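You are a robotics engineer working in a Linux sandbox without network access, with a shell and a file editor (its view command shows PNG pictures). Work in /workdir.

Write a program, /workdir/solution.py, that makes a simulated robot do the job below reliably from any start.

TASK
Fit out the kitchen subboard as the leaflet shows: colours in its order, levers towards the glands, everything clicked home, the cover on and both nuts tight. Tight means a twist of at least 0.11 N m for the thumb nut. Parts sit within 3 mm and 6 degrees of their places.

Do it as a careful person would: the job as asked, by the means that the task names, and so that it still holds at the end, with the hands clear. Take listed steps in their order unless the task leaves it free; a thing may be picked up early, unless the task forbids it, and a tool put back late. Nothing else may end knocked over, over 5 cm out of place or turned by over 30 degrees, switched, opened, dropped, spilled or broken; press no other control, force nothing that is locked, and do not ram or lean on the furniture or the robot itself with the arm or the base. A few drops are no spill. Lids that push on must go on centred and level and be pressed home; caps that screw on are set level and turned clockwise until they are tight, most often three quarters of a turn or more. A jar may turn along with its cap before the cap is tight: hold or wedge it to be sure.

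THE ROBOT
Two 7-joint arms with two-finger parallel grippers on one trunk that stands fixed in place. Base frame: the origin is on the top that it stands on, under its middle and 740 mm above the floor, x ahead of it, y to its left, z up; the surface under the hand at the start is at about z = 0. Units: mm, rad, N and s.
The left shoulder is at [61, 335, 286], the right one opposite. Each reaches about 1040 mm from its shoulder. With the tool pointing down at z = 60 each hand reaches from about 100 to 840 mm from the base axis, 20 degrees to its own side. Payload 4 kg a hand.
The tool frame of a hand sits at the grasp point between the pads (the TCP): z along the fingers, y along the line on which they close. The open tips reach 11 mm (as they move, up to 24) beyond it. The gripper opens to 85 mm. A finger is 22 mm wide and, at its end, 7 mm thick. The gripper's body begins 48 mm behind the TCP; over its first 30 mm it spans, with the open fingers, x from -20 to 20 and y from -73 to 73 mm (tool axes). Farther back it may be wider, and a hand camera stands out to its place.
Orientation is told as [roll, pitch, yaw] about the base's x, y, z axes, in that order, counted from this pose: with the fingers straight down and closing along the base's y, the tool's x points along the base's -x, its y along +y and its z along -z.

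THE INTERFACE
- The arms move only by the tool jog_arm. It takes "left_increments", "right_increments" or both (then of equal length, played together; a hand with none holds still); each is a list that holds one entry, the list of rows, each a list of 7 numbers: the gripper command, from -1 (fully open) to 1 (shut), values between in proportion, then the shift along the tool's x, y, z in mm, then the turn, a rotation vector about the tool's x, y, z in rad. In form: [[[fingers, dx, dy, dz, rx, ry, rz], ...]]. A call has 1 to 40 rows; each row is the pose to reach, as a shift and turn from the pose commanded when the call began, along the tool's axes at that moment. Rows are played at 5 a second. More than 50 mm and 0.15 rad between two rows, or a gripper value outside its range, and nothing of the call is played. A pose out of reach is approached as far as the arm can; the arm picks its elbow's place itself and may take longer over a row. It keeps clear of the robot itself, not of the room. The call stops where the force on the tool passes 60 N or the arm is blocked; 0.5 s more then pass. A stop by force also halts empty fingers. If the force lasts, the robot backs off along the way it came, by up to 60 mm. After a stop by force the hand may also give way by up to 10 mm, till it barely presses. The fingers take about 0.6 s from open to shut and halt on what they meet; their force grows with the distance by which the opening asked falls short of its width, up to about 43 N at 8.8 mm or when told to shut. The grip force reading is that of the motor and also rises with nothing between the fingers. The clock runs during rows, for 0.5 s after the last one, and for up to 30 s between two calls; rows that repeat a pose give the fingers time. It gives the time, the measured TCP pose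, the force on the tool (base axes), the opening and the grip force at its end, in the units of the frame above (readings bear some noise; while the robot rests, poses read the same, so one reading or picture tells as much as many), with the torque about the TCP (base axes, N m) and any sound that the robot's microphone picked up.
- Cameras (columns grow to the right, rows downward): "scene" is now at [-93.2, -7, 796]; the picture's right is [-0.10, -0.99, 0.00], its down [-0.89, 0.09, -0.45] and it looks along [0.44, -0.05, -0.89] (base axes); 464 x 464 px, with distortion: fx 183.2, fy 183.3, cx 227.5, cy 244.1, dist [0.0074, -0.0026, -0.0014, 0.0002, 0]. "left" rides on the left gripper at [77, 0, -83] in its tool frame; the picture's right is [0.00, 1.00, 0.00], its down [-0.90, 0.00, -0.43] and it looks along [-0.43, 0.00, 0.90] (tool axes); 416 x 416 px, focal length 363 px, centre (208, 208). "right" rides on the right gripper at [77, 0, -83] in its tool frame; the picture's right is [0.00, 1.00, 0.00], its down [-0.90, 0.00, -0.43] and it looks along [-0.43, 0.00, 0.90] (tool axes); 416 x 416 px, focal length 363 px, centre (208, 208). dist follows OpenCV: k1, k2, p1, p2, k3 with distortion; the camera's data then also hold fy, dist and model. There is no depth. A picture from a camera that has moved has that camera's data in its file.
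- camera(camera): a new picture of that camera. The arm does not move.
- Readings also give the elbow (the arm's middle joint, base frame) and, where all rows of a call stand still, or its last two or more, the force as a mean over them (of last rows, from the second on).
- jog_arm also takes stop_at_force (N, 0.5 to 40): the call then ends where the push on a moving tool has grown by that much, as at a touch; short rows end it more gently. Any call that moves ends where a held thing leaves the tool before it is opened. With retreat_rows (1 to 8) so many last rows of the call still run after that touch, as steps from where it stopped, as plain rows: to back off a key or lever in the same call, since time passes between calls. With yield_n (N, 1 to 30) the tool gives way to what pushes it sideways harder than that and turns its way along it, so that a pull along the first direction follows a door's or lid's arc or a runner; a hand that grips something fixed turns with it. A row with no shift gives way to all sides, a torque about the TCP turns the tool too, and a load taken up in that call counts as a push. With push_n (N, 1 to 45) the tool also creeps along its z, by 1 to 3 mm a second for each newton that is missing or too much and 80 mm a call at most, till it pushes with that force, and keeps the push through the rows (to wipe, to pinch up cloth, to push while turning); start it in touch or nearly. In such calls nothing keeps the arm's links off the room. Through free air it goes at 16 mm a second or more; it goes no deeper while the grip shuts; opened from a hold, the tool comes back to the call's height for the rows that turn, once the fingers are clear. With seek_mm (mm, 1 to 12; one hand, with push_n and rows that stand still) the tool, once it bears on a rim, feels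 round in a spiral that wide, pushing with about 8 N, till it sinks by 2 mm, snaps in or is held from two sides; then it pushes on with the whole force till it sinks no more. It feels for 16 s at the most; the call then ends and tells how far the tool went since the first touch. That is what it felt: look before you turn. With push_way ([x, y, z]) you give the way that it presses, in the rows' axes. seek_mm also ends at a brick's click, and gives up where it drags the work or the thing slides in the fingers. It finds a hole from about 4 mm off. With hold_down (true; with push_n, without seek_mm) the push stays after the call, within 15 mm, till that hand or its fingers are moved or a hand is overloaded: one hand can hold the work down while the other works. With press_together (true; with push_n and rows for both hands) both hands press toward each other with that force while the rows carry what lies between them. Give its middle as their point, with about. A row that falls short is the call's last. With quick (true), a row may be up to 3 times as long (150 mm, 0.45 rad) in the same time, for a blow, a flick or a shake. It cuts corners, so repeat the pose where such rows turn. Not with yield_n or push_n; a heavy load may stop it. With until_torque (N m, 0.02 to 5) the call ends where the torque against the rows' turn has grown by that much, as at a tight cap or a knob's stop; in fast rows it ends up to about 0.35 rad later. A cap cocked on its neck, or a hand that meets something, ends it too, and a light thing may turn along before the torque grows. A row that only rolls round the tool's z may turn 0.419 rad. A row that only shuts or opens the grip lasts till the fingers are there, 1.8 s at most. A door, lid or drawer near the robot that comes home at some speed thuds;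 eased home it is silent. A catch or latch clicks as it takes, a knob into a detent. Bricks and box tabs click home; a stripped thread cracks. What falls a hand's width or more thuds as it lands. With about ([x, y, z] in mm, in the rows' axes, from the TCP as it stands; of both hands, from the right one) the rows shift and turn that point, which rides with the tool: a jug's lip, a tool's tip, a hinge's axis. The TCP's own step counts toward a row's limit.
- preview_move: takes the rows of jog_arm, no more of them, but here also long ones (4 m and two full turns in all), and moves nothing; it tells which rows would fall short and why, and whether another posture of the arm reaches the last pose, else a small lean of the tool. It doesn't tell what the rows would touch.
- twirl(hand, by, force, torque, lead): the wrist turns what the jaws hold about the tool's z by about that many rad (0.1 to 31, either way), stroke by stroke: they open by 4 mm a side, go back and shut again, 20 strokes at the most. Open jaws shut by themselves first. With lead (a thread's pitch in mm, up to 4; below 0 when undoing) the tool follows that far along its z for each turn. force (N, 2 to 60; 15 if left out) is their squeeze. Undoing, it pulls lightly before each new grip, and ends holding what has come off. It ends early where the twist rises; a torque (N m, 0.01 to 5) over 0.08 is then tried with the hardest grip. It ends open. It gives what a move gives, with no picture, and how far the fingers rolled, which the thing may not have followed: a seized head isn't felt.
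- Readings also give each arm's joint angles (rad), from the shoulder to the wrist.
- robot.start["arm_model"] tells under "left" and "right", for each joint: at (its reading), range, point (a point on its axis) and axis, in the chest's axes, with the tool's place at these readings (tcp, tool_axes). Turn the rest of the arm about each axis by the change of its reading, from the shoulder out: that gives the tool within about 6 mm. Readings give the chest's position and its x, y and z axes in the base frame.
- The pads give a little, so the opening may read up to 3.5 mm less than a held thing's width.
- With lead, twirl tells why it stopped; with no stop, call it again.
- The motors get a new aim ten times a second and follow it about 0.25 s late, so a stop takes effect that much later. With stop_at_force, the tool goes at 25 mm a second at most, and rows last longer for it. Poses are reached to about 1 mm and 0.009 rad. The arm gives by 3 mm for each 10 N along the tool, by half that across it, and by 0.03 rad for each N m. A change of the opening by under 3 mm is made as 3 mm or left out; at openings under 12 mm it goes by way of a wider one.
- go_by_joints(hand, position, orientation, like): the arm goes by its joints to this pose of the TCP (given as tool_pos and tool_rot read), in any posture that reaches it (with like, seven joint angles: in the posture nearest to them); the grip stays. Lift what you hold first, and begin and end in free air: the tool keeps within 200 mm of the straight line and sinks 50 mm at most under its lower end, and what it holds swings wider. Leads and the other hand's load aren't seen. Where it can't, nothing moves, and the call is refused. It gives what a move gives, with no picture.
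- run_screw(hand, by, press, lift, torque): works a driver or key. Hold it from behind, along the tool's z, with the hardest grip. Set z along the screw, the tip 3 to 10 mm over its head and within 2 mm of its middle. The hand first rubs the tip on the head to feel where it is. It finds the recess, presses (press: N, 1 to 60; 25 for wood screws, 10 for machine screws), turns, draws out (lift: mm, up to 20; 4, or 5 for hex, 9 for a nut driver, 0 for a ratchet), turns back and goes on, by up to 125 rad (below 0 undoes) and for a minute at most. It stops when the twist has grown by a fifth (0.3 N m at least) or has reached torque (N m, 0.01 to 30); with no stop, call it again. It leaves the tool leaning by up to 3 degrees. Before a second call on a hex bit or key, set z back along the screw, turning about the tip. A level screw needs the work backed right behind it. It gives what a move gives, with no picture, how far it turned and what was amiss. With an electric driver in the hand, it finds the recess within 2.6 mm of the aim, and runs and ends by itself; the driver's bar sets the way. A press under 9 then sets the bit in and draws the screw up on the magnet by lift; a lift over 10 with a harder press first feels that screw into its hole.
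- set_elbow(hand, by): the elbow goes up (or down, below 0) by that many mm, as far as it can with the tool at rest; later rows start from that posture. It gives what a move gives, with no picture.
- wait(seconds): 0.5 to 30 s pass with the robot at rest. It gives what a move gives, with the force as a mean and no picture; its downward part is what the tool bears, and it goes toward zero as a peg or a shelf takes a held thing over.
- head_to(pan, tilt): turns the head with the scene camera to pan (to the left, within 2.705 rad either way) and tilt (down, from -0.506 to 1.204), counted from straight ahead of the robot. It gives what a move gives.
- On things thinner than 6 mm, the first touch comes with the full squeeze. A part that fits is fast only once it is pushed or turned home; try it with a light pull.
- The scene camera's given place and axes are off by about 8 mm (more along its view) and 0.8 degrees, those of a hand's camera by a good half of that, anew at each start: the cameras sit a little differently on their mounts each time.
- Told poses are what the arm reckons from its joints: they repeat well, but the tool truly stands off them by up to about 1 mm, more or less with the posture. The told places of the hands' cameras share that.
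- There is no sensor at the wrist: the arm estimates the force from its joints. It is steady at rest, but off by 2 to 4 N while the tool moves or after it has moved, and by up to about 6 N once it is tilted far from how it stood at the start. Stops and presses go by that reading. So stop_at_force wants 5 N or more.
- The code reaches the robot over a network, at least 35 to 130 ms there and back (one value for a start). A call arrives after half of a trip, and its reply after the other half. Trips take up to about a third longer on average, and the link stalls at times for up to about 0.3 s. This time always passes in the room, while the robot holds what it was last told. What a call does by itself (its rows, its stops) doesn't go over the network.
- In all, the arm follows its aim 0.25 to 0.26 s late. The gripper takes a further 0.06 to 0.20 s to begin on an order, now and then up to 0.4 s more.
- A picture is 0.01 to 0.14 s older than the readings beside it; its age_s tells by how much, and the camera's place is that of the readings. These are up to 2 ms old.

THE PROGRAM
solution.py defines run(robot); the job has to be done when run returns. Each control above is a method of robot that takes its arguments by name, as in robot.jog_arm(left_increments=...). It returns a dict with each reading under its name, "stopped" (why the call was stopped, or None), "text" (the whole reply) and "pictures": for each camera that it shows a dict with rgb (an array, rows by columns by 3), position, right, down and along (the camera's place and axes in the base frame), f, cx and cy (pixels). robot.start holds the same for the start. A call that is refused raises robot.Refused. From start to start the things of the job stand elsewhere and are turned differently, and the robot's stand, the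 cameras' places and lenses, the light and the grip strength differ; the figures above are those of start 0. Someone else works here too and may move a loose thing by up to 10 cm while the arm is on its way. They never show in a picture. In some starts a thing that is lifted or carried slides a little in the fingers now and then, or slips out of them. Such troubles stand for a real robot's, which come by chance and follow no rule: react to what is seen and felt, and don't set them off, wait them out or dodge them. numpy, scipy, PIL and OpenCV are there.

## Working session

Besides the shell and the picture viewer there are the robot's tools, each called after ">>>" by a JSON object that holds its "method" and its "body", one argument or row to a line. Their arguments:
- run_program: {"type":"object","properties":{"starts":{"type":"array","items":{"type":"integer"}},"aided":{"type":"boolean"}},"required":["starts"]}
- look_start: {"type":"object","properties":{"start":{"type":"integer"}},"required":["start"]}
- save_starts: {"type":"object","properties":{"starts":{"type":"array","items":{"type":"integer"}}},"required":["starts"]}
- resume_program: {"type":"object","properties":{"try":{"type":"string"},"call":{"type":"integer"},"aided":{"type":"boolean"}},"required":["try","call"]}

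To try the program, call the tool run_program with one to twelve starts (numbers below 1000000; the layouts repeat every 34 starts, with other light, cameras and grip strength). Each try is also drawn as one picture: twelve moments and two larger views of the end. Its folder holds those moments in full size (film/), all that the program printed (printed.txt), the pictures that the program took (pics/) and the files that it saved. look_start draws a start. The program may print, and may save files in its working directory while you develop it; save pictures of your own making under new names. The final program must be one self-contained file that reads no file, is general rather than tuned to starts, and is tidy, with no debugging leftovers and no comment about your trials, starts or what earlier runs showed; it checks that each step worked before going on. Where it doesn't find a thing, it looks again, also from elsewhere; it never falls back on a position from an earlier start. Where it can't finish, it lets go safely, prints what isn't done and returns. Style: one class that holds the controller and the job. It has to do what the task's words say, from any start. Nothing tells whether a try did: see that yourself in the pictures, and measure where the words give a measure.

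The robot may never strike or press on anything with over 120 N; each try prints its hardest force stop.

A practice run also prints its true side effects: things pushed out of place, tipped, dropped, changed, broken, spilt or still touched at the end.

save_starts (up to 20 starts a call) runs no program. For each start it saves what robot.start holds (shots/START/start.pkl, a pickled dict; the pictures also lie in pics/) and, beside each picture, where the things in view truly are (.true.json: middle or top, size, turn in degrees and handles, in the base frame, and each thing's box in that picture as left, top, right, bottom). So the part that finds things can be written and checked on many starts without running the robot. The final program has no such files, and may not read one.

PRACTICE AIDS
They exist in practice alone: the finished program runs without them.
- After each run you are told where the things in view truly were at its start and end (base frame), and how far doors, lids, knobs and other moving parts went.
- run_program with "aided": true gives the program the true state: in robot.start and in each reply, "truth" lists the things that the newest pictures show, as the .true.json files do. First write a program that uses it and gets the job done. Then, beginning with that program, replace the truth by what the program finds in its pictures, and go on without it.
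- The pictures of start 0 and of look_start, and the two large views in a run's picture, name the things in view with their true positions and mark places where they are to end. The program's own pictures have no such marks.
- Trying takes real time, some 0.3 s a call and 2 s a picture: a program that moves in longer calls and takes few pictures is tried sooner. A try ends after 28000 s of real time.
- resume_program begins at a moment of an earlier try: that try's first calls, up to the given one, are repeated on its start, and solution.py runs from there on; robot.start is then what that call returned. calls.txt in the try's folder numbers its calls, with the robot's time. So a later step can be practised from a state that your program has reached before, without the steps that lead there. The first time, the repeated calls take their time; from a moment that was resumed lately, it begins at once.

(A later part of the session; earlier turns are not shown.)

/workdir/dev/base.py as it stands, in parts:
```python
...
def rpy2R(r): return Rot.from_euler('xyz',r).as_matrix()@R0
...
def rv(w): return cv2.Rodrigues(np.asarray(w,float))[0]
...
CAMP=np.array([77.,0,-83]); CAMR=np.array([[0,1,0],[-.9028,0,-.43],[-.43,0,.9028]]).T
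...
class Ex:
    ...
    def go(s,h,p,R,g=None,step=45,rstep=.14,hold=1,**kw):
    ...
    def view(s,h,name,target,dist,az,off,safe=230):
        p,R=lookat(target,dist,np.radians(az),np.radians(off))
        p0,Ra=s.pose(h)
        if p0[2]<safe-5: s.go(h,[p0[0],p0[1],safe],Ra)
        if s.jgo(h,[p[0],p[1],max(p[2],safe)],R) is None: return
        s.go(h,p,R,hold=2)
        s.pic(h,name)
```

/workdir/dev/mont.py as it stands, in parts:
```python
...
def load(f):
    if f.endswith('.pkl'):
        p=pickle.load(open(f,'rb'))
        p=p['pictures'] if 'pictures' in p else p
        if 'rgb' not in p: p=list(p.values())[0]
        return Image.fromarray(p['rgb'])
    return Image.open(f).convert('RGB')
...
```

View /tmp/a.png

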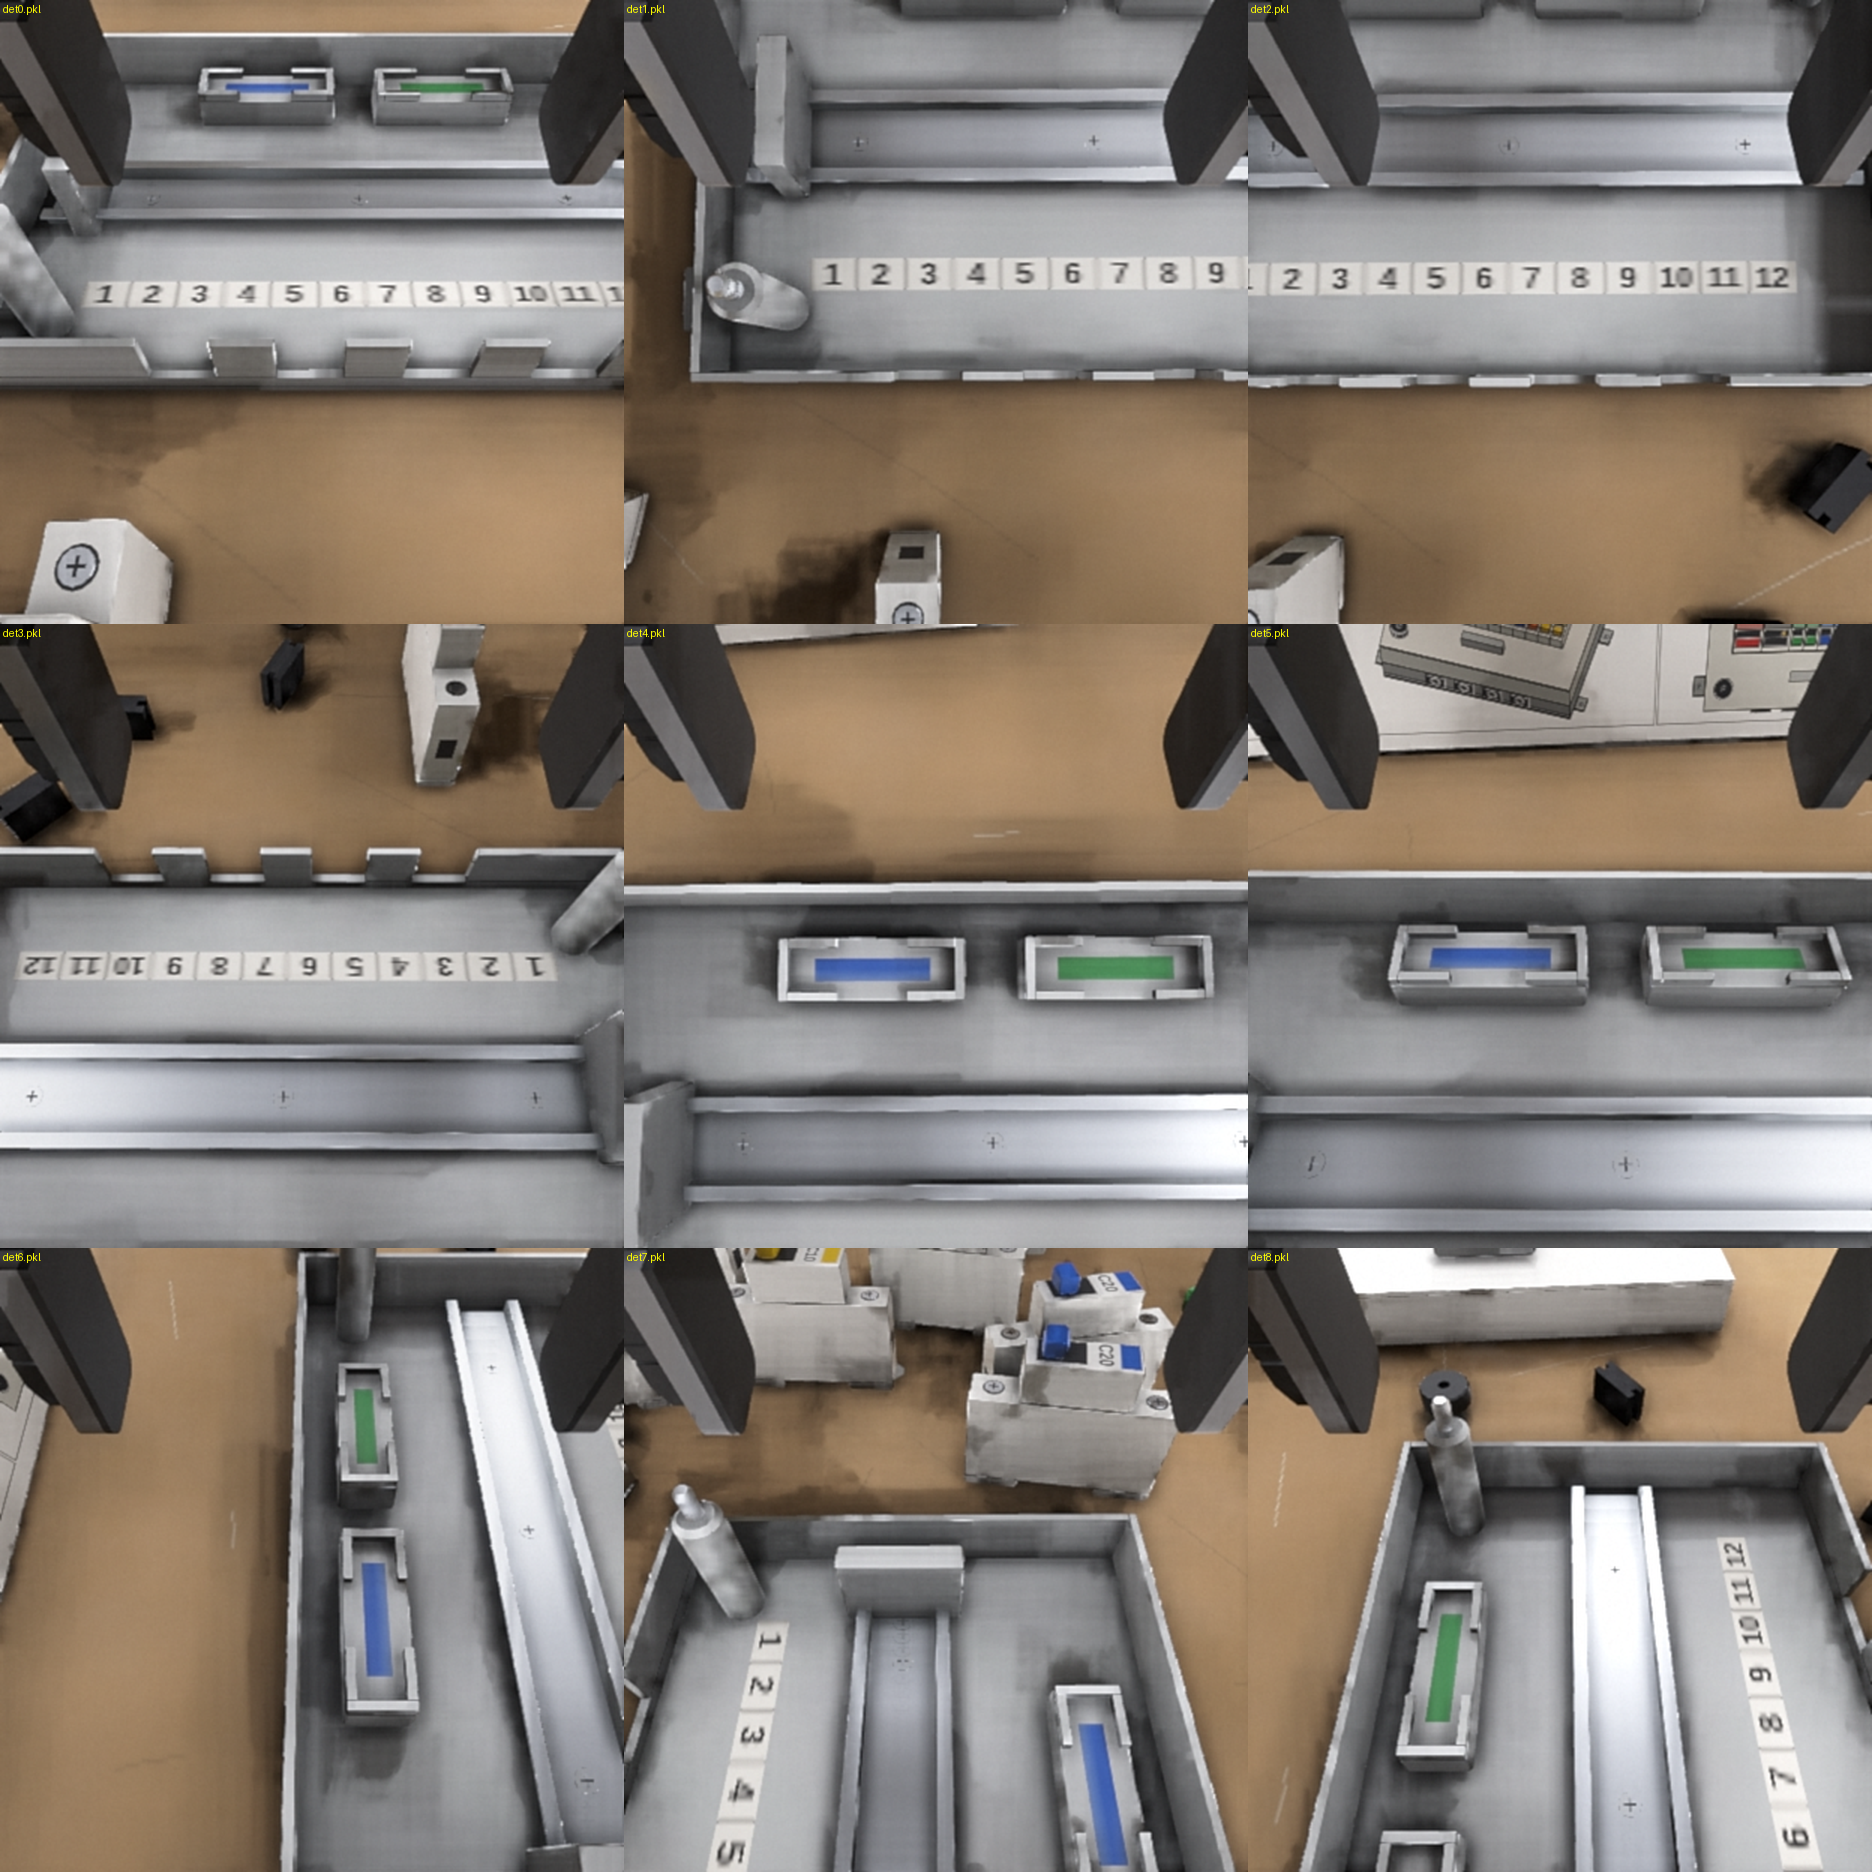

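```bash
cd /workdir/runs/004_start0; cat > ../../dev/crop.py <<'E'
import sys,pickle,os
from PIL import Image,ImageDraw
cols=int(sys.argv[1]); S=int(sys.argv[2]); c=int(sys.argv[3]); fs=sys.argv[4:]
rows=(len(fs)+cols-1)//cols
im=Image.new('RGB',(cols*S,rows*S))
import numpy as np
for i,f in enumerate(fs):
    p=list(pickle.load(open(f,'rb'))['pictures'].values())[0]['rgb']
    p=(255*(p/255.)**.7).astype('uint8')
    a=Image.fromarray(p).rotate(180).crop((208-c,208-c,208+c,208+c)).resize((S,S),Image.BICUBIC)
    ImageDraw.Draw(a).text((3,3),os.path.basename(f),fill=(255,255,0))
    im.paste(a,((i%cols)*S,(i//cols)*S))
im.save('/tmp/a.png')
E
python3 ../../dev/crop.py 4 450 100 main*.pkl saf*.pkl ebar*.pkl end*.pkl
```

```text
(no output)
```

View /tmp/a.png

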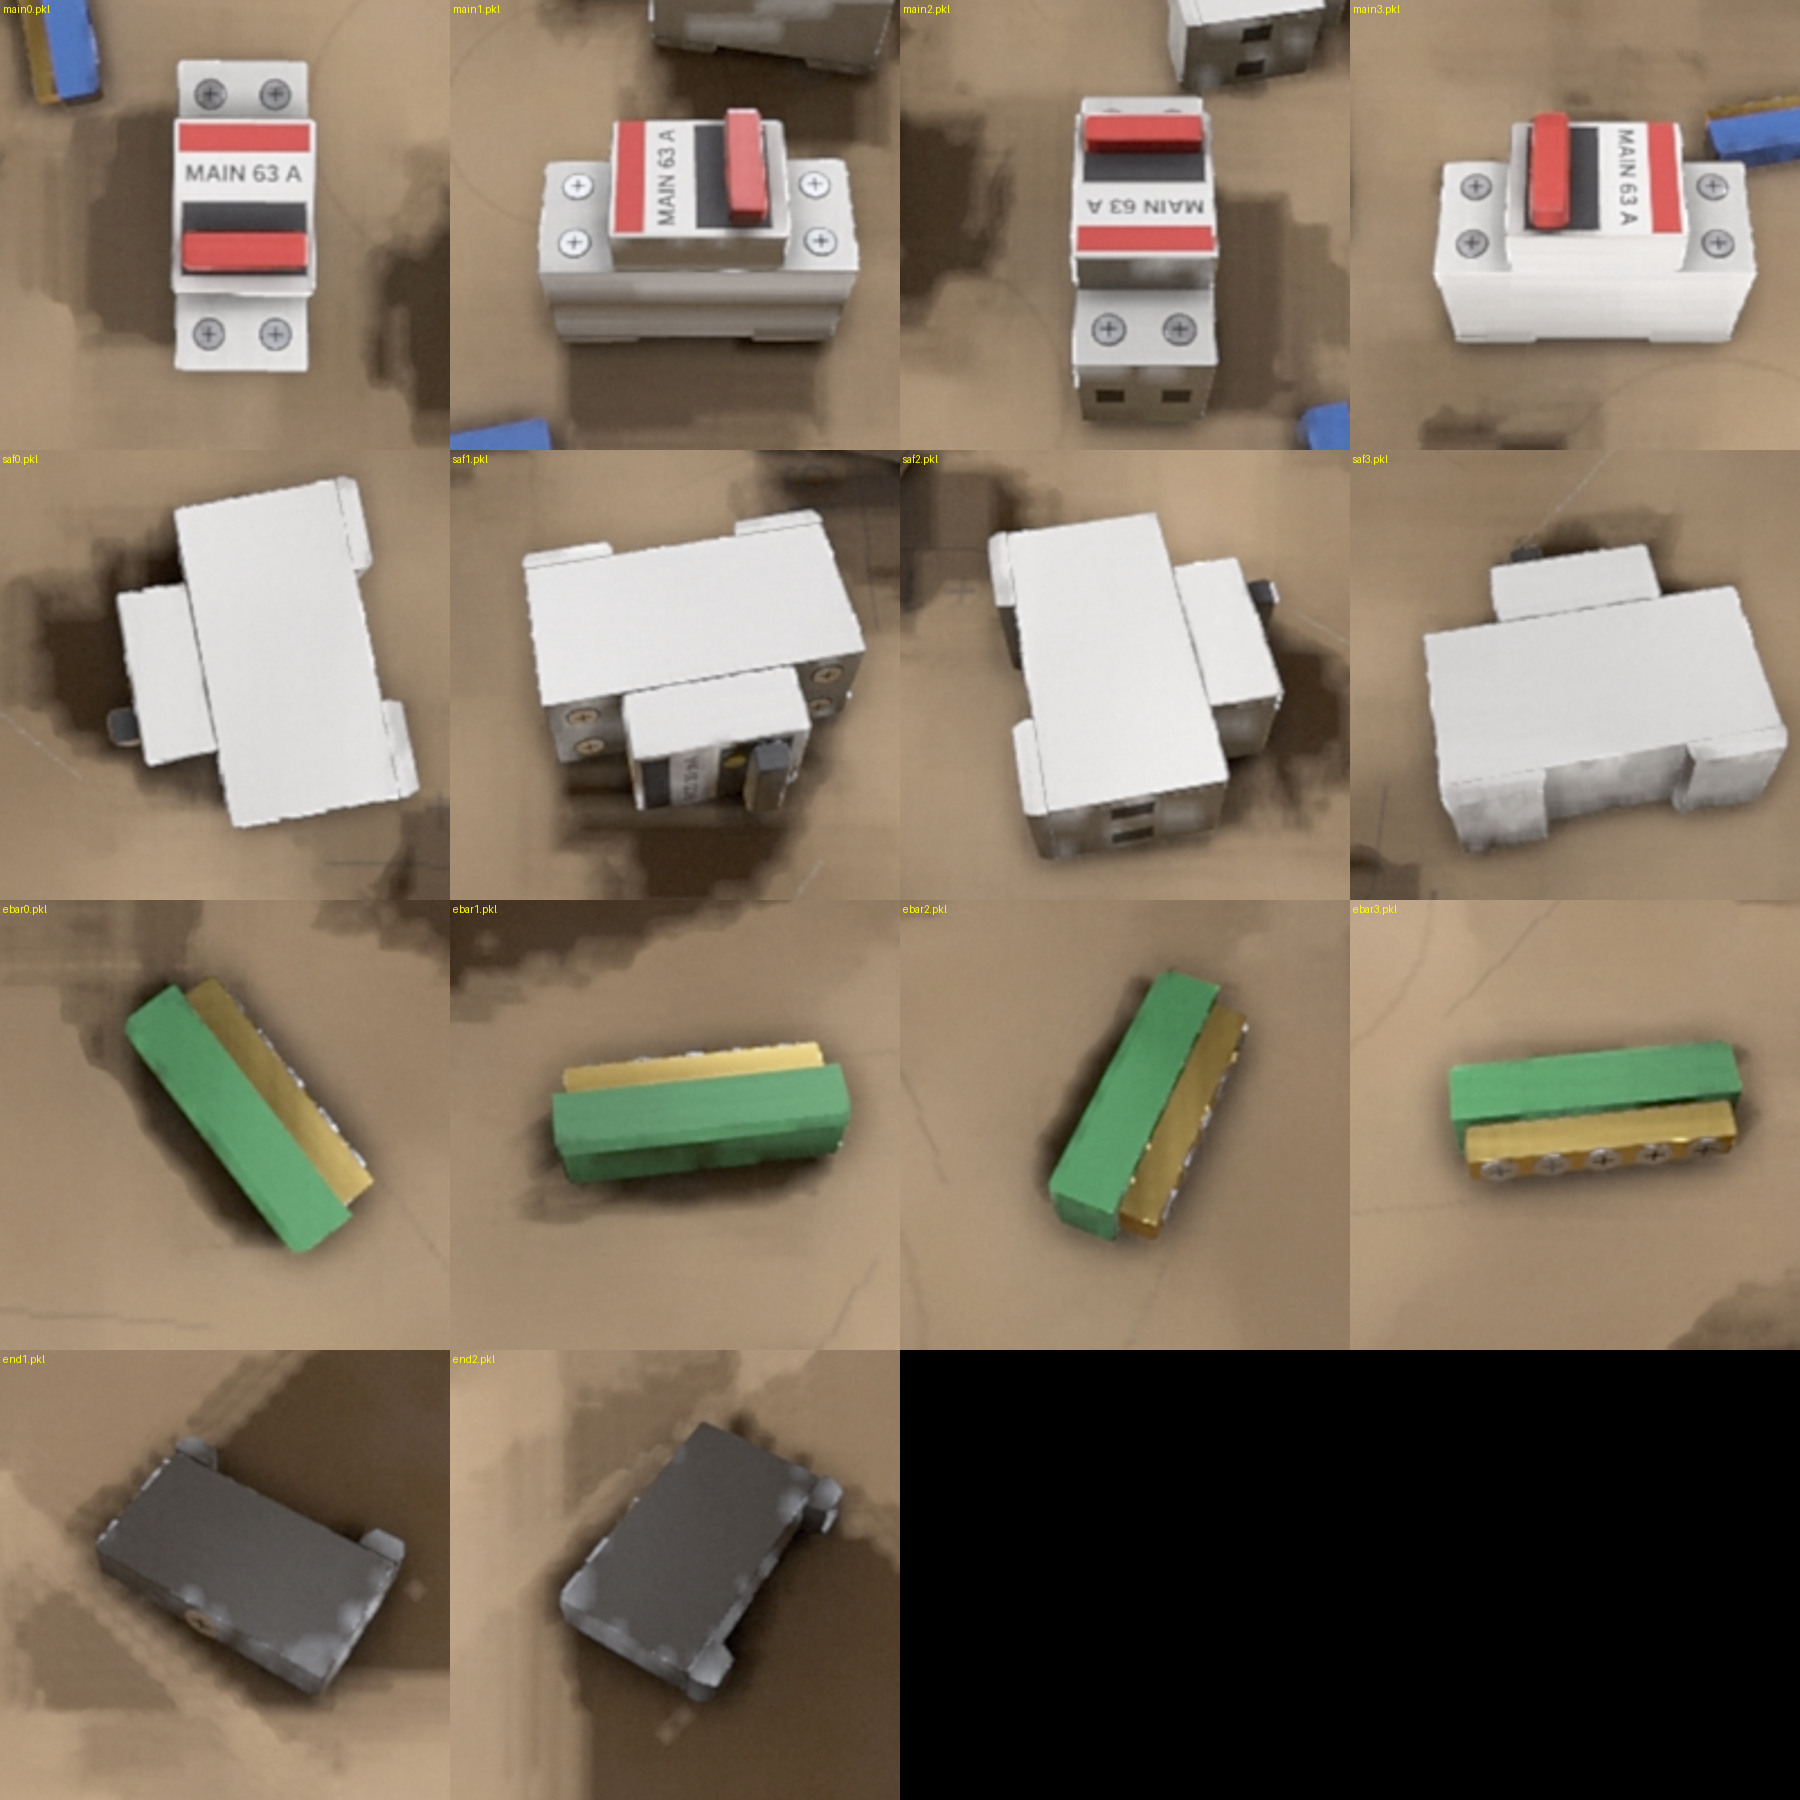

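```bash
cd /workdir; cat > dev/e1.py <<'E'
def run(robot):
    e=Ex(robot)
    e.go('left',[400,350,330],rpy2R([0,0,0]))
    E=(345,-85,10)
    for i,(d,az,off) in enumerate([(400,0,5),(400,-90,10),(380,90,10),(400,180,5),(330,0,35),(330,90,35),(330,-45,35)]):
        e.view('right',f'enc{i}',E,d,az,off)
    for nm,t,d,azs in [('gl',(201,-216,10),140,((0,5),(47,40),(137,40),(-133,40),(90,30))),('nut',(415,-275,8),140,((0,5),(0,40),(-90,40))),('cov',(398,-449,25),350,((0,5),(0,35),(90,30),(-90,35),(180,20))),('covd',(398,-400,35),200,((0,35),(-90,35))),('cove',(290,-420,25),200,((0,40),)),('brk',(139,-32,45),210,((90,5),(90,40),(135,30),(180,30)))]:
        for i,(az,off) in enumerate(azs):
            e.view('right',f'{nm}{i}',t,d,az,off)
E
cat dev/base.py dev/e1.py > solution.py
cat > /tmp/t.py <<'E'
import sys,glob;sys.path.insert(0,'/workdir/dev')
from base import *
for f in sorted(glob.glob('runs/004_start0/*.pkl'))[:14]:
    d=pickle.load(open(f,'rb')); p=d['pictures']['left']; l=d['last']
    R=rpy2R(l['left_tool_rot']); t=np.array(l['left_tool_pos'])
    print(f[-9:],R.T@(p['position']-t),R.T@p['along'],R.T@p['right'],p['age_s'])
print(d.keys(),d['text'])
E
python3 /tmp/t.py
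```

```text
/det0.pkl [ 75.701   0.123 -82.544] [-0.429 -0.     0.903] [-0.  1.  0.] 0.137
/det1.pkl [ 75.764   0.116 -83.532] [-0.43  -0.001  0.903] [-0.001  1.     0.   ] 0.134
/det2.pkl [ 75.646  -0.083 -83.789] [-0.43  -0.001  0.903] [-0.001  1.     0.001] 0.109
/det3.pkl [ 77.784  -0.021 -83.022] [-0.431  0.     0.902] [-0.001  1.    -0.001] 0.109
/det4.pkl [ 75.874   0.008 -83.206] [-0.431 -0.002  0.903] [-0.002  1.     0.002] 0.141
/det5.pkl [ 75.848  -0.003 -82.874] [-0.429 -0.     0.903] [-0.  1.  0.] 0.136
/det6.pkl [ 77.041   1.199 -82.972] [-0.431 -0.     0.902] [0. 1. 0.] 0.122
/det7.pkl [ 76.567  -1.439 -82.982] [-0.43   0.001  0.903] [-0.001  1.    -0.001] 0.125
/det8.pkl [ 77.045   1.43  -83.195] [-0.432  0.     0.902] [0. 1. 0.] 0.14
ebar0.pkl [ 75.791  -0.111 -83.309] [-0.43  -0.     0.903] [-0.001  1.    -0.   ] 0.11
ebar1.pkl [ 76.085   1.24  -82.979] [-0.43  -0.001  0.903] [0.    1.    0.001] 0.129
ebar2.pkl [ 76.412  -1.467 -82.706] [-0.429  0.001  0.903] [ 0.001  1.    -0.   ] 0.133
ebar3.pkl [ 77.145  -1.131 -83.062] [-0.429 -0.     0.903] [-0.001  1.     0.   ] 0.118
/enc0.pkl [ 75.543   0.166 -83.508] [-0.43  -0.001  0.903] [0.    1.    0.001] 0.121
dict_keys(['stopped', 'text', 'taken', 'truth', 'pictures', 'last']) taken
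```

>>> {"method": "run_program", "body": {
  "starts": [0]
}}

```text
start 0: the program ran to its end; ended at 242 s after 91 calls; force stops 0; side effects: none; picture: runs/005_start0/film.png
truly, at the start (base frame, mm): cable gland middle [147.0, -184.0, 10.0], turned -92.0 degrees; board cover middle [398.0, -449.0, 23.0], turned 4.0 degrees; red main switch middle [375.0, 322.0, 38.0], turned -90.0 degrees; black safety module middle [243.0, 367.0, 18.0], turned 101.0 degrees; green breaker middle [347.0, 216.0, 38.0], turned -102.0 degrees; green breaker middle [163.0, 143.0, 38.0], turned -78.0 degrees; blue breaker middle [396.0, 87.0, 38.0], turned -99.0 degrees; blue breaker middle [178.0, 263.0, 38.0], turned -108.0 degrees; blue breaker middle [406.0, 136.0, 38.0], turned -80.0 degrees; orange breaker middle [139.0, -32.0, 38.0], turned -89.0 degrees; yellow breaker middle [275.0, 164.0, 38.0], turned -93.0 degrees; yellow breaker middle [156.0, 84.0, 38.0], turned -102.0 degrees; end bracket middle [629.0, 242.0, 5.0], turned 102.0 degrees; blue neutral bar middle [444.0, 383.0, 7.0], turned -169.0 degrees; green earth bar middle [523.0, 241.0, 7.0], turned 37.0 degrees; thumb nut middle [60.0, -101.0, 8.0], turned 38.0 degrees
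truly, at the end (base frame, mm): cable gland middle [116.0, -105.0, 10.0], turned -25.0 degrees; cable gland middle [147.0, -184.0, 10.0], turned -92.0 degrees; board cover middle [398.0, -449.0, 23.0], turned 4.0 degrees; red main switch middle [375.0, 322.0, 38.0], turned -90.0 degrees; black safety module middle [243.0, 367.0, 18.0], turned 101.0 degrees; green breaker middle [347.0, 216.0, 38.0], turned -102.0 degrees; green breaker middle [163.0, 143.0, 38.0], turned -78.0 degrees; blue breaker middle [396.0, 87.0, 38.0], turned -99.0 degrees; blue breaker middle [178.0, 263.0, 38.0], turned -108.0 degrees; blue breaker middle [406.0, 136.0, 38.0], turned -80.0 degrees; orange breaker middle [139.0, -32.0, 38.0], turned -89.0 degrees; yellow breaker middle [275.0, 164.0, 38.0], turned -93.0 degrees; yellow breaker middle [156.0, 84.0, 38.0], turned -102.0 degrees; end bracket middle [629.0, 242.0, 5.0], turned 102.0 degrees; blue neutral bar middle [444.0, 383.0, 7.0], turned -169.0 degrees; green earth bar middle [523.0, 241.0, 7.0], turned 37.0 degrees
9] err [-0.8  0.8  0.1] 0.006 None t 180.6 F [0.4, -0.8, -0.8] w 85.1 0.1 {}
jgo right [ 373. -400.  230.] err [ 0.4 -0.4  0.3] 0.003 None t 190.6 F [0.8, -0.3, -0.4] w 85.1 0.0 {}
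    q [ 0.144  0.007  0.416  2.142 -0.064  0.834 -2.831] [ 0.014  0.01   0.284  2.136 -0.063  0.836 -2.827]
go right [ 373.  -400.   129.7] err [-0.7  0.4 -0.2] 0.005 None t 192.2 F [0.0, -0.5, 0.8] w 85.1 0.0 {}
go right [ 372.3 -399.6  230. ] err [-0.5 -0.6  0.5] 0.002 None t 193.8 F [0.8, 0.1, 0.0] w 85.1 0.1 {}
jgo right [ 398. -375.  230.] err [0.  0.1 0.1] 0.002 None t 206.9 F [-0.4, -0.3, -1.2] w 85.1 0.0 {}
    q [0.087 0.167 0.083 1.958 0.179 1.025 1.473] [0.068 0.166 0.061 1.958 0.183 1.025 1.466]
go right [ 398.  -375.   129.7] err [-0.6 -0.  -0.3] 0.002 None t 208.6 F [0.1, -0.3, -0.7] w 85.1 0.1 {}
go right [ 397.4 -375.   230. ] err [ 0.8 -0.4  0.4] 0.003 None t 210.1 F [0.6, -1.3, -0.8] w 85.1 0.1 {}
no ik [ 256.808 -420.     230.   ]
jgo right [139.   -7.2 230. ] err [ 0.2  0.5 -0.6] 0.003 None t 222.2 F [-0.8, 0.4, -0.7] w 85.1 0.1 {}
    q [ 2.124  0.609  1.173  1.708 -0.349  1.499 -2.428] [ 2.119  0.611  1.169  1.705 -0.351  1.501 -2.424]
go right [139.   -7.2 149.5] err [ 0.5 -1.   0.5] 0.006 None t 223.6 F [-0.6, 0.2, -0.6] w 85.1 0.2 {}
go right [139.5  -8.2 230. ] err [0.1 0.9 0.2] 0.004 None t 225.0 F [0.6, -0.8, -1.4] w 85.1 0.1 {}
jgo right [139.  -71.6 230. ] err [ 0.3  0.2 -0.3] 0.003 None t 229.6 F [-0.3, 1.4, -0.9] w 85.1 0.0 {}
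    q [ 0.782 -0.158 -0.311  2.299 -0.234  0.78  -2.517] [ 0.747 -0.155 -0.337  2.295 -0.244  0.785 -2.503]
go right [139.  -71.6 144.8] err [ 0.1 -0.3  0.3] 0.004 None t 231.1 F [1.9, -0.7, 0.1] w 85.1 0.1 {}
go right [139.1 -71.9 230. ] err [-0.3  0.4  0.1] 0.003 None t 232.5 F [2.3, 0.4, -0.6] w 85.1 0.1 {}
jgo right [154.3 -47.3 230. ] err [0.4 0.2 0.1] 0.002 None t 234.9 F [1.9, -0.9, -1.0] w 85.1 0.0 {}
    q [ 0.798  0.068 -0.39   2.071 -0.057  0.978 -1.941] [ 0.785  0.068 -0.401  2.07  -0.058  0.977 -1.939]
go right [154.3 -47.3 150.2] err [-0.5 -1.2  0.1] 0.001 None t 236.3 F [0.6, 0.1, -0.2] w 85.1 0.0 {}
go right [153.8 -48.5 230. ] err [-0.3  0.8 -0.4] 0.002 None t 237.6 F [-0.9, -0.1, -2.0] w 85.1 0.1 {}
jgo right [160.7 -32.  230. ] err [ 0.6 -0.4  0.2] 0.0 None t 240.7 F [0.4, -0.6, 0.1] w 85.1 0.0 {}
    q [ 1.019  0.138 -0.169  1.985 -0.058  1.05  -1.157] [ 0.965  0.14  -0.229  1.984 -0.049  1.051 -1.166]
go right [160.7 -32.  150.2] err [-1.  -0.2 -0. ] 0.001 None t 242.1 F [-0.9, -0.8, -0.1] w 85.1 0.0 {}
```

```bash
cd /workdir/runs/005_start0; python3 ../../dev/crop.py 4 400 70 gl*.pkl nut*.pkl; cp /tmp/a.png /tmp/b.png; python3 ../../dev/crop.py 4 450 208 cov*.pkl brk*.pkl
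```

```text
(no output)
```

View /tmp/b.png

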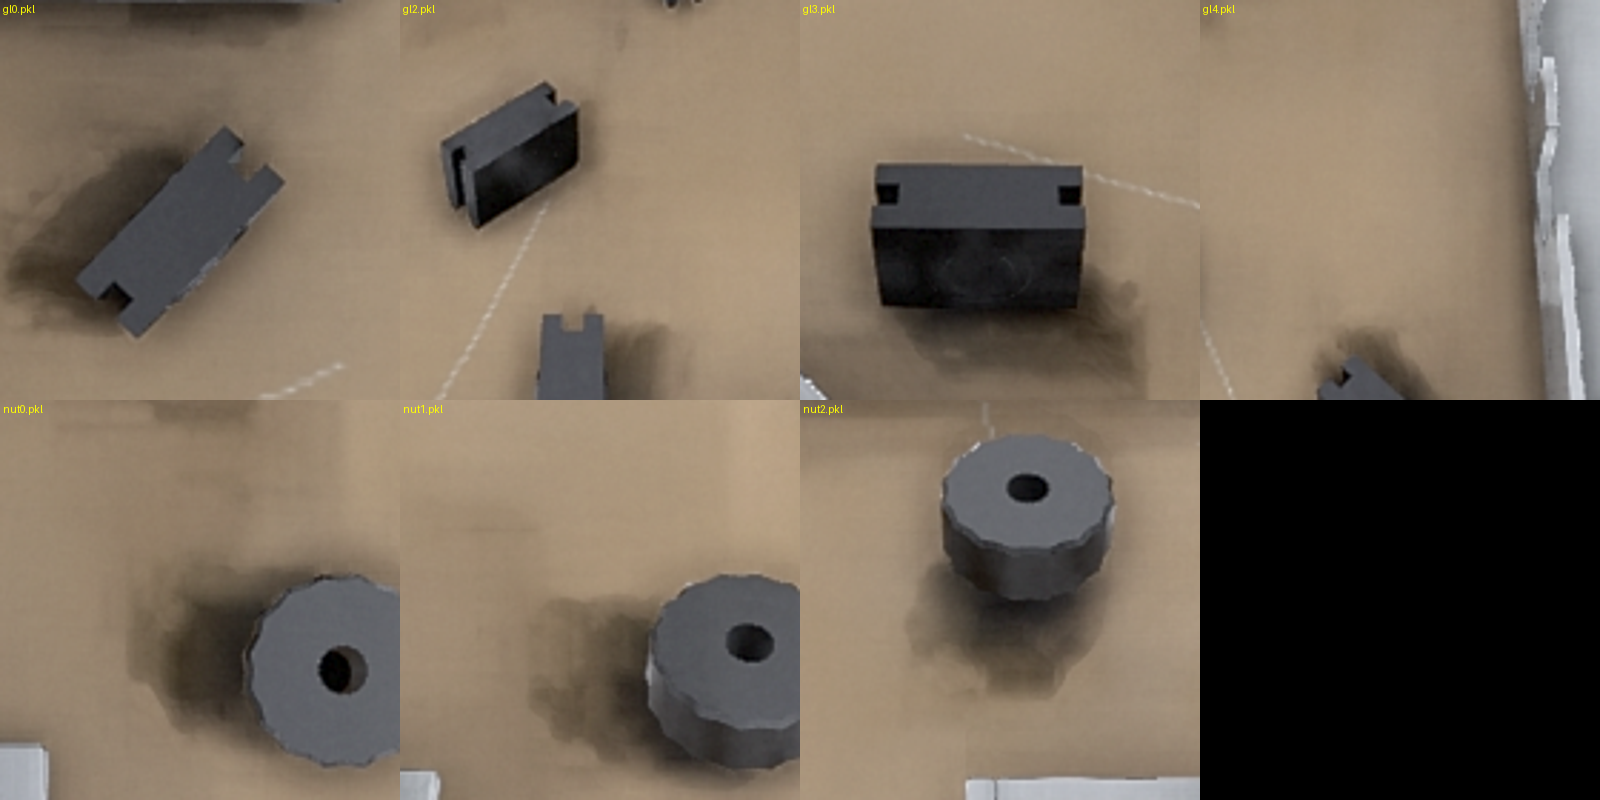

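View /tmp/a.png

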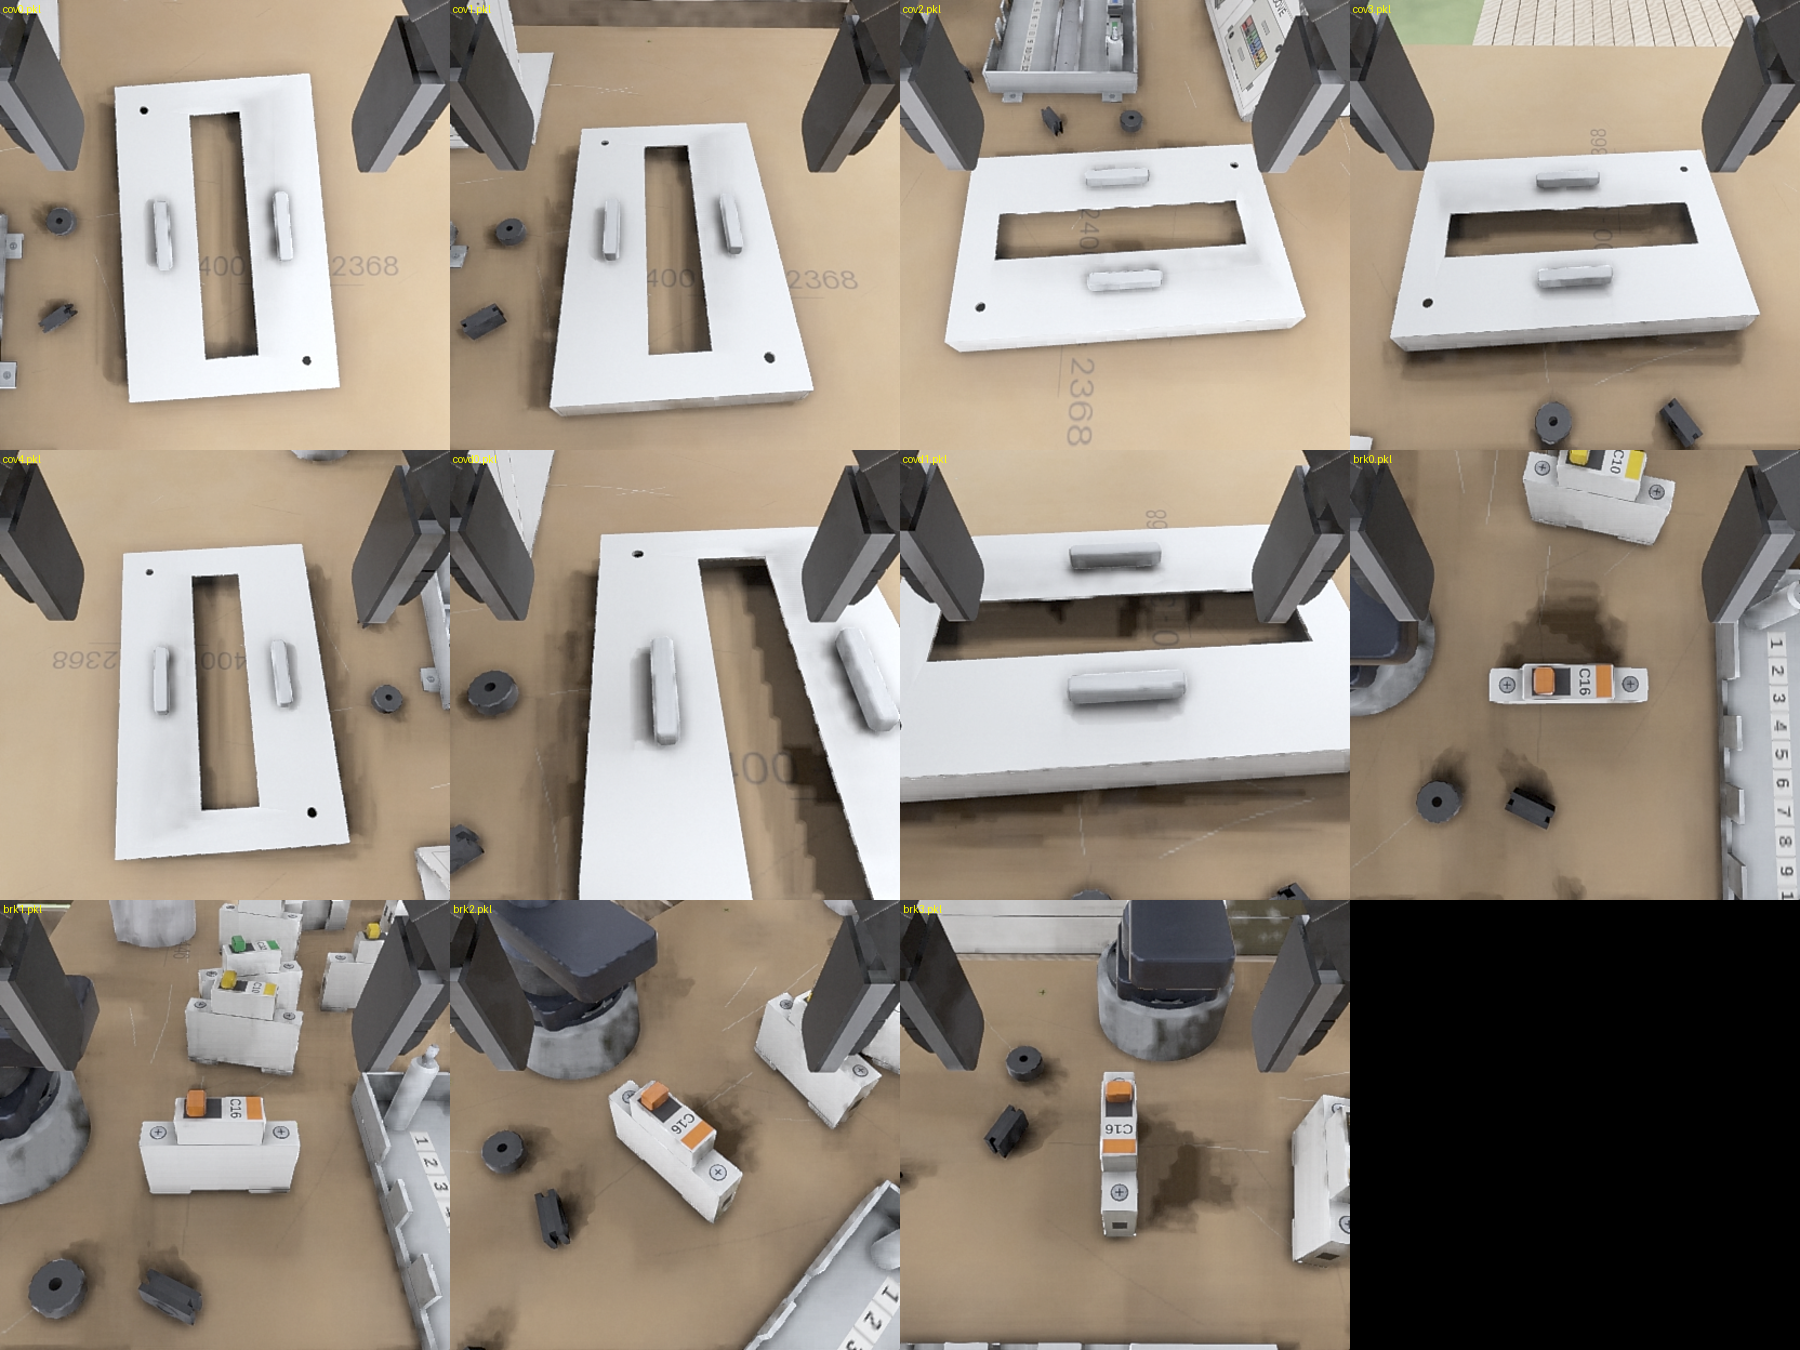

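```bash
cd /workdir; sed -n 28,48p runs/005_start0/printed.txt | cut -c1-170
cat > dev/ba.py <<'E'
import sys,glob;sys.path.insert(0,'/workdir/dev')
from base import *
from scipy.optimize import least_squares
def loadv(f):
    d=pickle.load(open(f,'rb')); h=list(d['pictures'])[0]; p=d['pictures'][h]; l=d['last']
    R=rpy2R(l[h+'_tool_rot']); t=np.array(l[h+'_tool_pos'])
    Rc=Rot.from_matrix(np.array([p['right'],p['down'],p['along']]).T).as_matrix()
    return dict(name=f.split('/')[-1][:-4],rgb=p['rgb'],h=h,Rc=Rc,tc=np.array(p['position']),Rt=R,tt=t,q=l[h+'_joint angles'])
CR=Rot.from_matrix(CAMR).as_matrix()
if __name__=='__main__':
  for run in ['004','005']:
    V=[loadv(f) for f in sorted(glob.glob(f'/workdir/runs/{run}_start0/*.pkl'))]
    sift=cv2.SIFT_create(contrastThreshold=.02)
    for v in V:
        g=cv2.resize(cv2.cvtColor(v['rgb'],cv2.COLOR_RGB2GRAY),None,fx=2,fy=2,interpolation=cv2.INTER_CUBIC)
        m=np.full(g.shape,255,np.uint8); m[560:,:200]=0; m[560:,630:]=0
        k,d=sift.detectAndCompute(g,m); v['k']=(np.array([a.pt for a in k])-.25+.5)/2; v['d']=d
    M=[]
    for i in range(len(V)):
        for j in range(i):
            for a,b in cv2.BFMatcher().knnMatch(V[i]['d'],V[j]['d'],k=2):
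                if a.distance<.65*b.distance: M.append((i,j,*V[i]['k'][a.queryIdx],*V[j]['k'][a.trainIdx]))
    M=np.array(M); I=M[:,0].astype(int);J=M[:,1].astype(int)
    def ray(uv): return np.c_[(uv-208)/363,np.ones(len(uv))]
    def res(x,mode):
        dR=rv(x[3:6]/300)
        if mode==0: R=np.array([v['Rc']@dR for v in V]); t=np.array([v['tc']+v['Rc']@x[:3] for v in V])
        else: R=np.array([v['Rt']@CR@dR for v in V]); t=np.array([v['tt']+v['Rt']@(CAMP+CR@x[:3]) for v in V])
        a=np.einsum('nij,nj->ni',R[I],ray(M[:,2:4])); b=np.einsum('nij,nj->ni',R[J],ray(M[:,4:6]))
        n=np.cross(a,b); n/=np.linalg.norm(n,axis=1)[:,None]
        return ((t[I]-t[J])*n).sum(1)
    for mode in (0,1):
        x=np.zeros(6)
        for sc in (5,2,.7): x=least_squares(lambda x:np.r_[res(x,mode),x/10],x,loss='cauchy',f_scale=sc).x
        r=res(x,mode); print(run,mode,x,len(r),(abs(r)<3).sum(),np.median(abs(r[abs(r)<3])))
E
python3 dev/ba.py
```

```text
go right [ 231.9 -216.    44.8] err [-1.1  0.2  0. ] 0.004 None t 75.0 F [1.3, 0.6, 0.3] w 85.1 0.1 {}
go right [ 230.8 -215.8  230. ] err [0.1 0.  0.4] 0.002 None t 76.9 F [0.3, 0.4, -0.2] w 85.1 0.0 {}
no ik [ 204.665 -212.069  230.   ]
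jgo right [ 197.1 -212.3  230. ] err [-0.1 -0.4 -0.3] 0.006 None t 87.6 F [1.5, 0.9, -0.4] w 85.1 0.1 {}
    q [-0.06  -0.138 -0.323  2.284 -0.284  1.143 -0.869] [-0.063 -0.134 -0.33   2.281 -0.281  1.145 -0.871]
go right [ 197.1 -212.3   56.2] err [ 1.3  0.8 50.8] 0.006 None t 89.7 F [0.1, 0.7, 0.7] w 85.1 0.0 {}
go right [ 198.4 -211.5  230. ] err [ 0.1  0.1 -0.7] 0.003 None t 91.4 F [1.3, -0.3, 0.1] w 85.1 0.0 {}
jgo right [ 197.3 -219.9  230. ] err [ 0.1 -0.3 -0.4] 0.007 None t 94.6 F [-1.2, 1.1, 1.4] w 85.1 0.0 {}
    q [-0.199  0.011 -0.904  2.163  0.039  1.224  0.096] [-0.201  0.01  -0.909  2.164  0.042  1.223  0.096]
go right [ 197.3 -219.9   56.2] err [-0.5  0.4  0.5] 0.009 None t 96.4 F [-0.1, 0.9, -1.3] w 85.1 0.0 {}
go right [ 196.8 -219.5  230. ] err [-0.7  0.2 -0.3] 0.004 None t 98.2 F [-0.7, 0.8, -1.5] w 85.1 0.1 {}
jgo right [ 201.  -202.7  230. ] err [ 0.3 -0.6 -0.2] 0.003 None t 105.1 F [0.2, -0.4, -1.5] w 85.1 0.1 {}
    q [ 0.244 -0.241 -0.286  2.32  -0.16   1.019 -2.012] [ 0.253 -0.239 -0.279  2.32  -0.154  1.019 -2.019]
go right [ 201.  -202.7   54.6] err [-0.1  0.6 84.9] 0.002 None t 106.9 F [-1.0, -0.3, 1.1] w 85.1 0.1 {}
go right [ 200.9 -202.1  230. ] err [-0.2  0.1 -0.2] 0.0 None t 108.4 F [1.4, -1.8, -0.2] w 85.1 0.1 {}
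jgo right [ 445.9 -275.   230. ] err [-0.1  0.1  0.2] 0.007 None t 122.1 F [1.4, 2.5, -0.3] w 85.1 0.0 {}
    q [-0.484  0.812 -1.157  1.446  0.517  1.641  2.453] [-0.489  0.81  -1.162  1.45   0.518  1.637  2.445]
go right [ 445.9 -275.    42.8] err [-1.2  0.1 -0.1] 0.006 None t 124.1 F [0.5, 0.9, -1.2] w 85.1 0.1 {}
go right [ 444.7 -274.9  230. ] err [ 0.7 -0.7  0.5] 0.002 None t 126.1 F [1.6, 1.2, -0.7] w 85.1 0.1 {}
jgo right [ 420.4 -275.   230. ] err [ 0.  -0.3 -0.2] 0.004 None t 129.4 F [0.4, -0.5, -1.1] w 85.1 0.1 {}
    q [-0.855  0.218 -1.198  2.074  0.403  0.78   2.572] [-0.848  0.22  -1.194  2.072  0.407  0.784  2.564]
004 0 [ 4.593 -3.879  7.003 -0.147  0.806  0.034] 6919 3602 0.1935781647471646
004 1 [ 4.564 -3.336  6.948 -0.103  0.815  0.313] 6919 3609 0.23667017614160546
005 0 [-2.327  4.48  -4.316 -1.938 -0.434 -1.599] 5975 2035 0.23178268599389185
005 1 [-2.183  4.279 -3.772 -2.313 -0.612 -1.51 ] 5975 2041 0.2667095034600635
```

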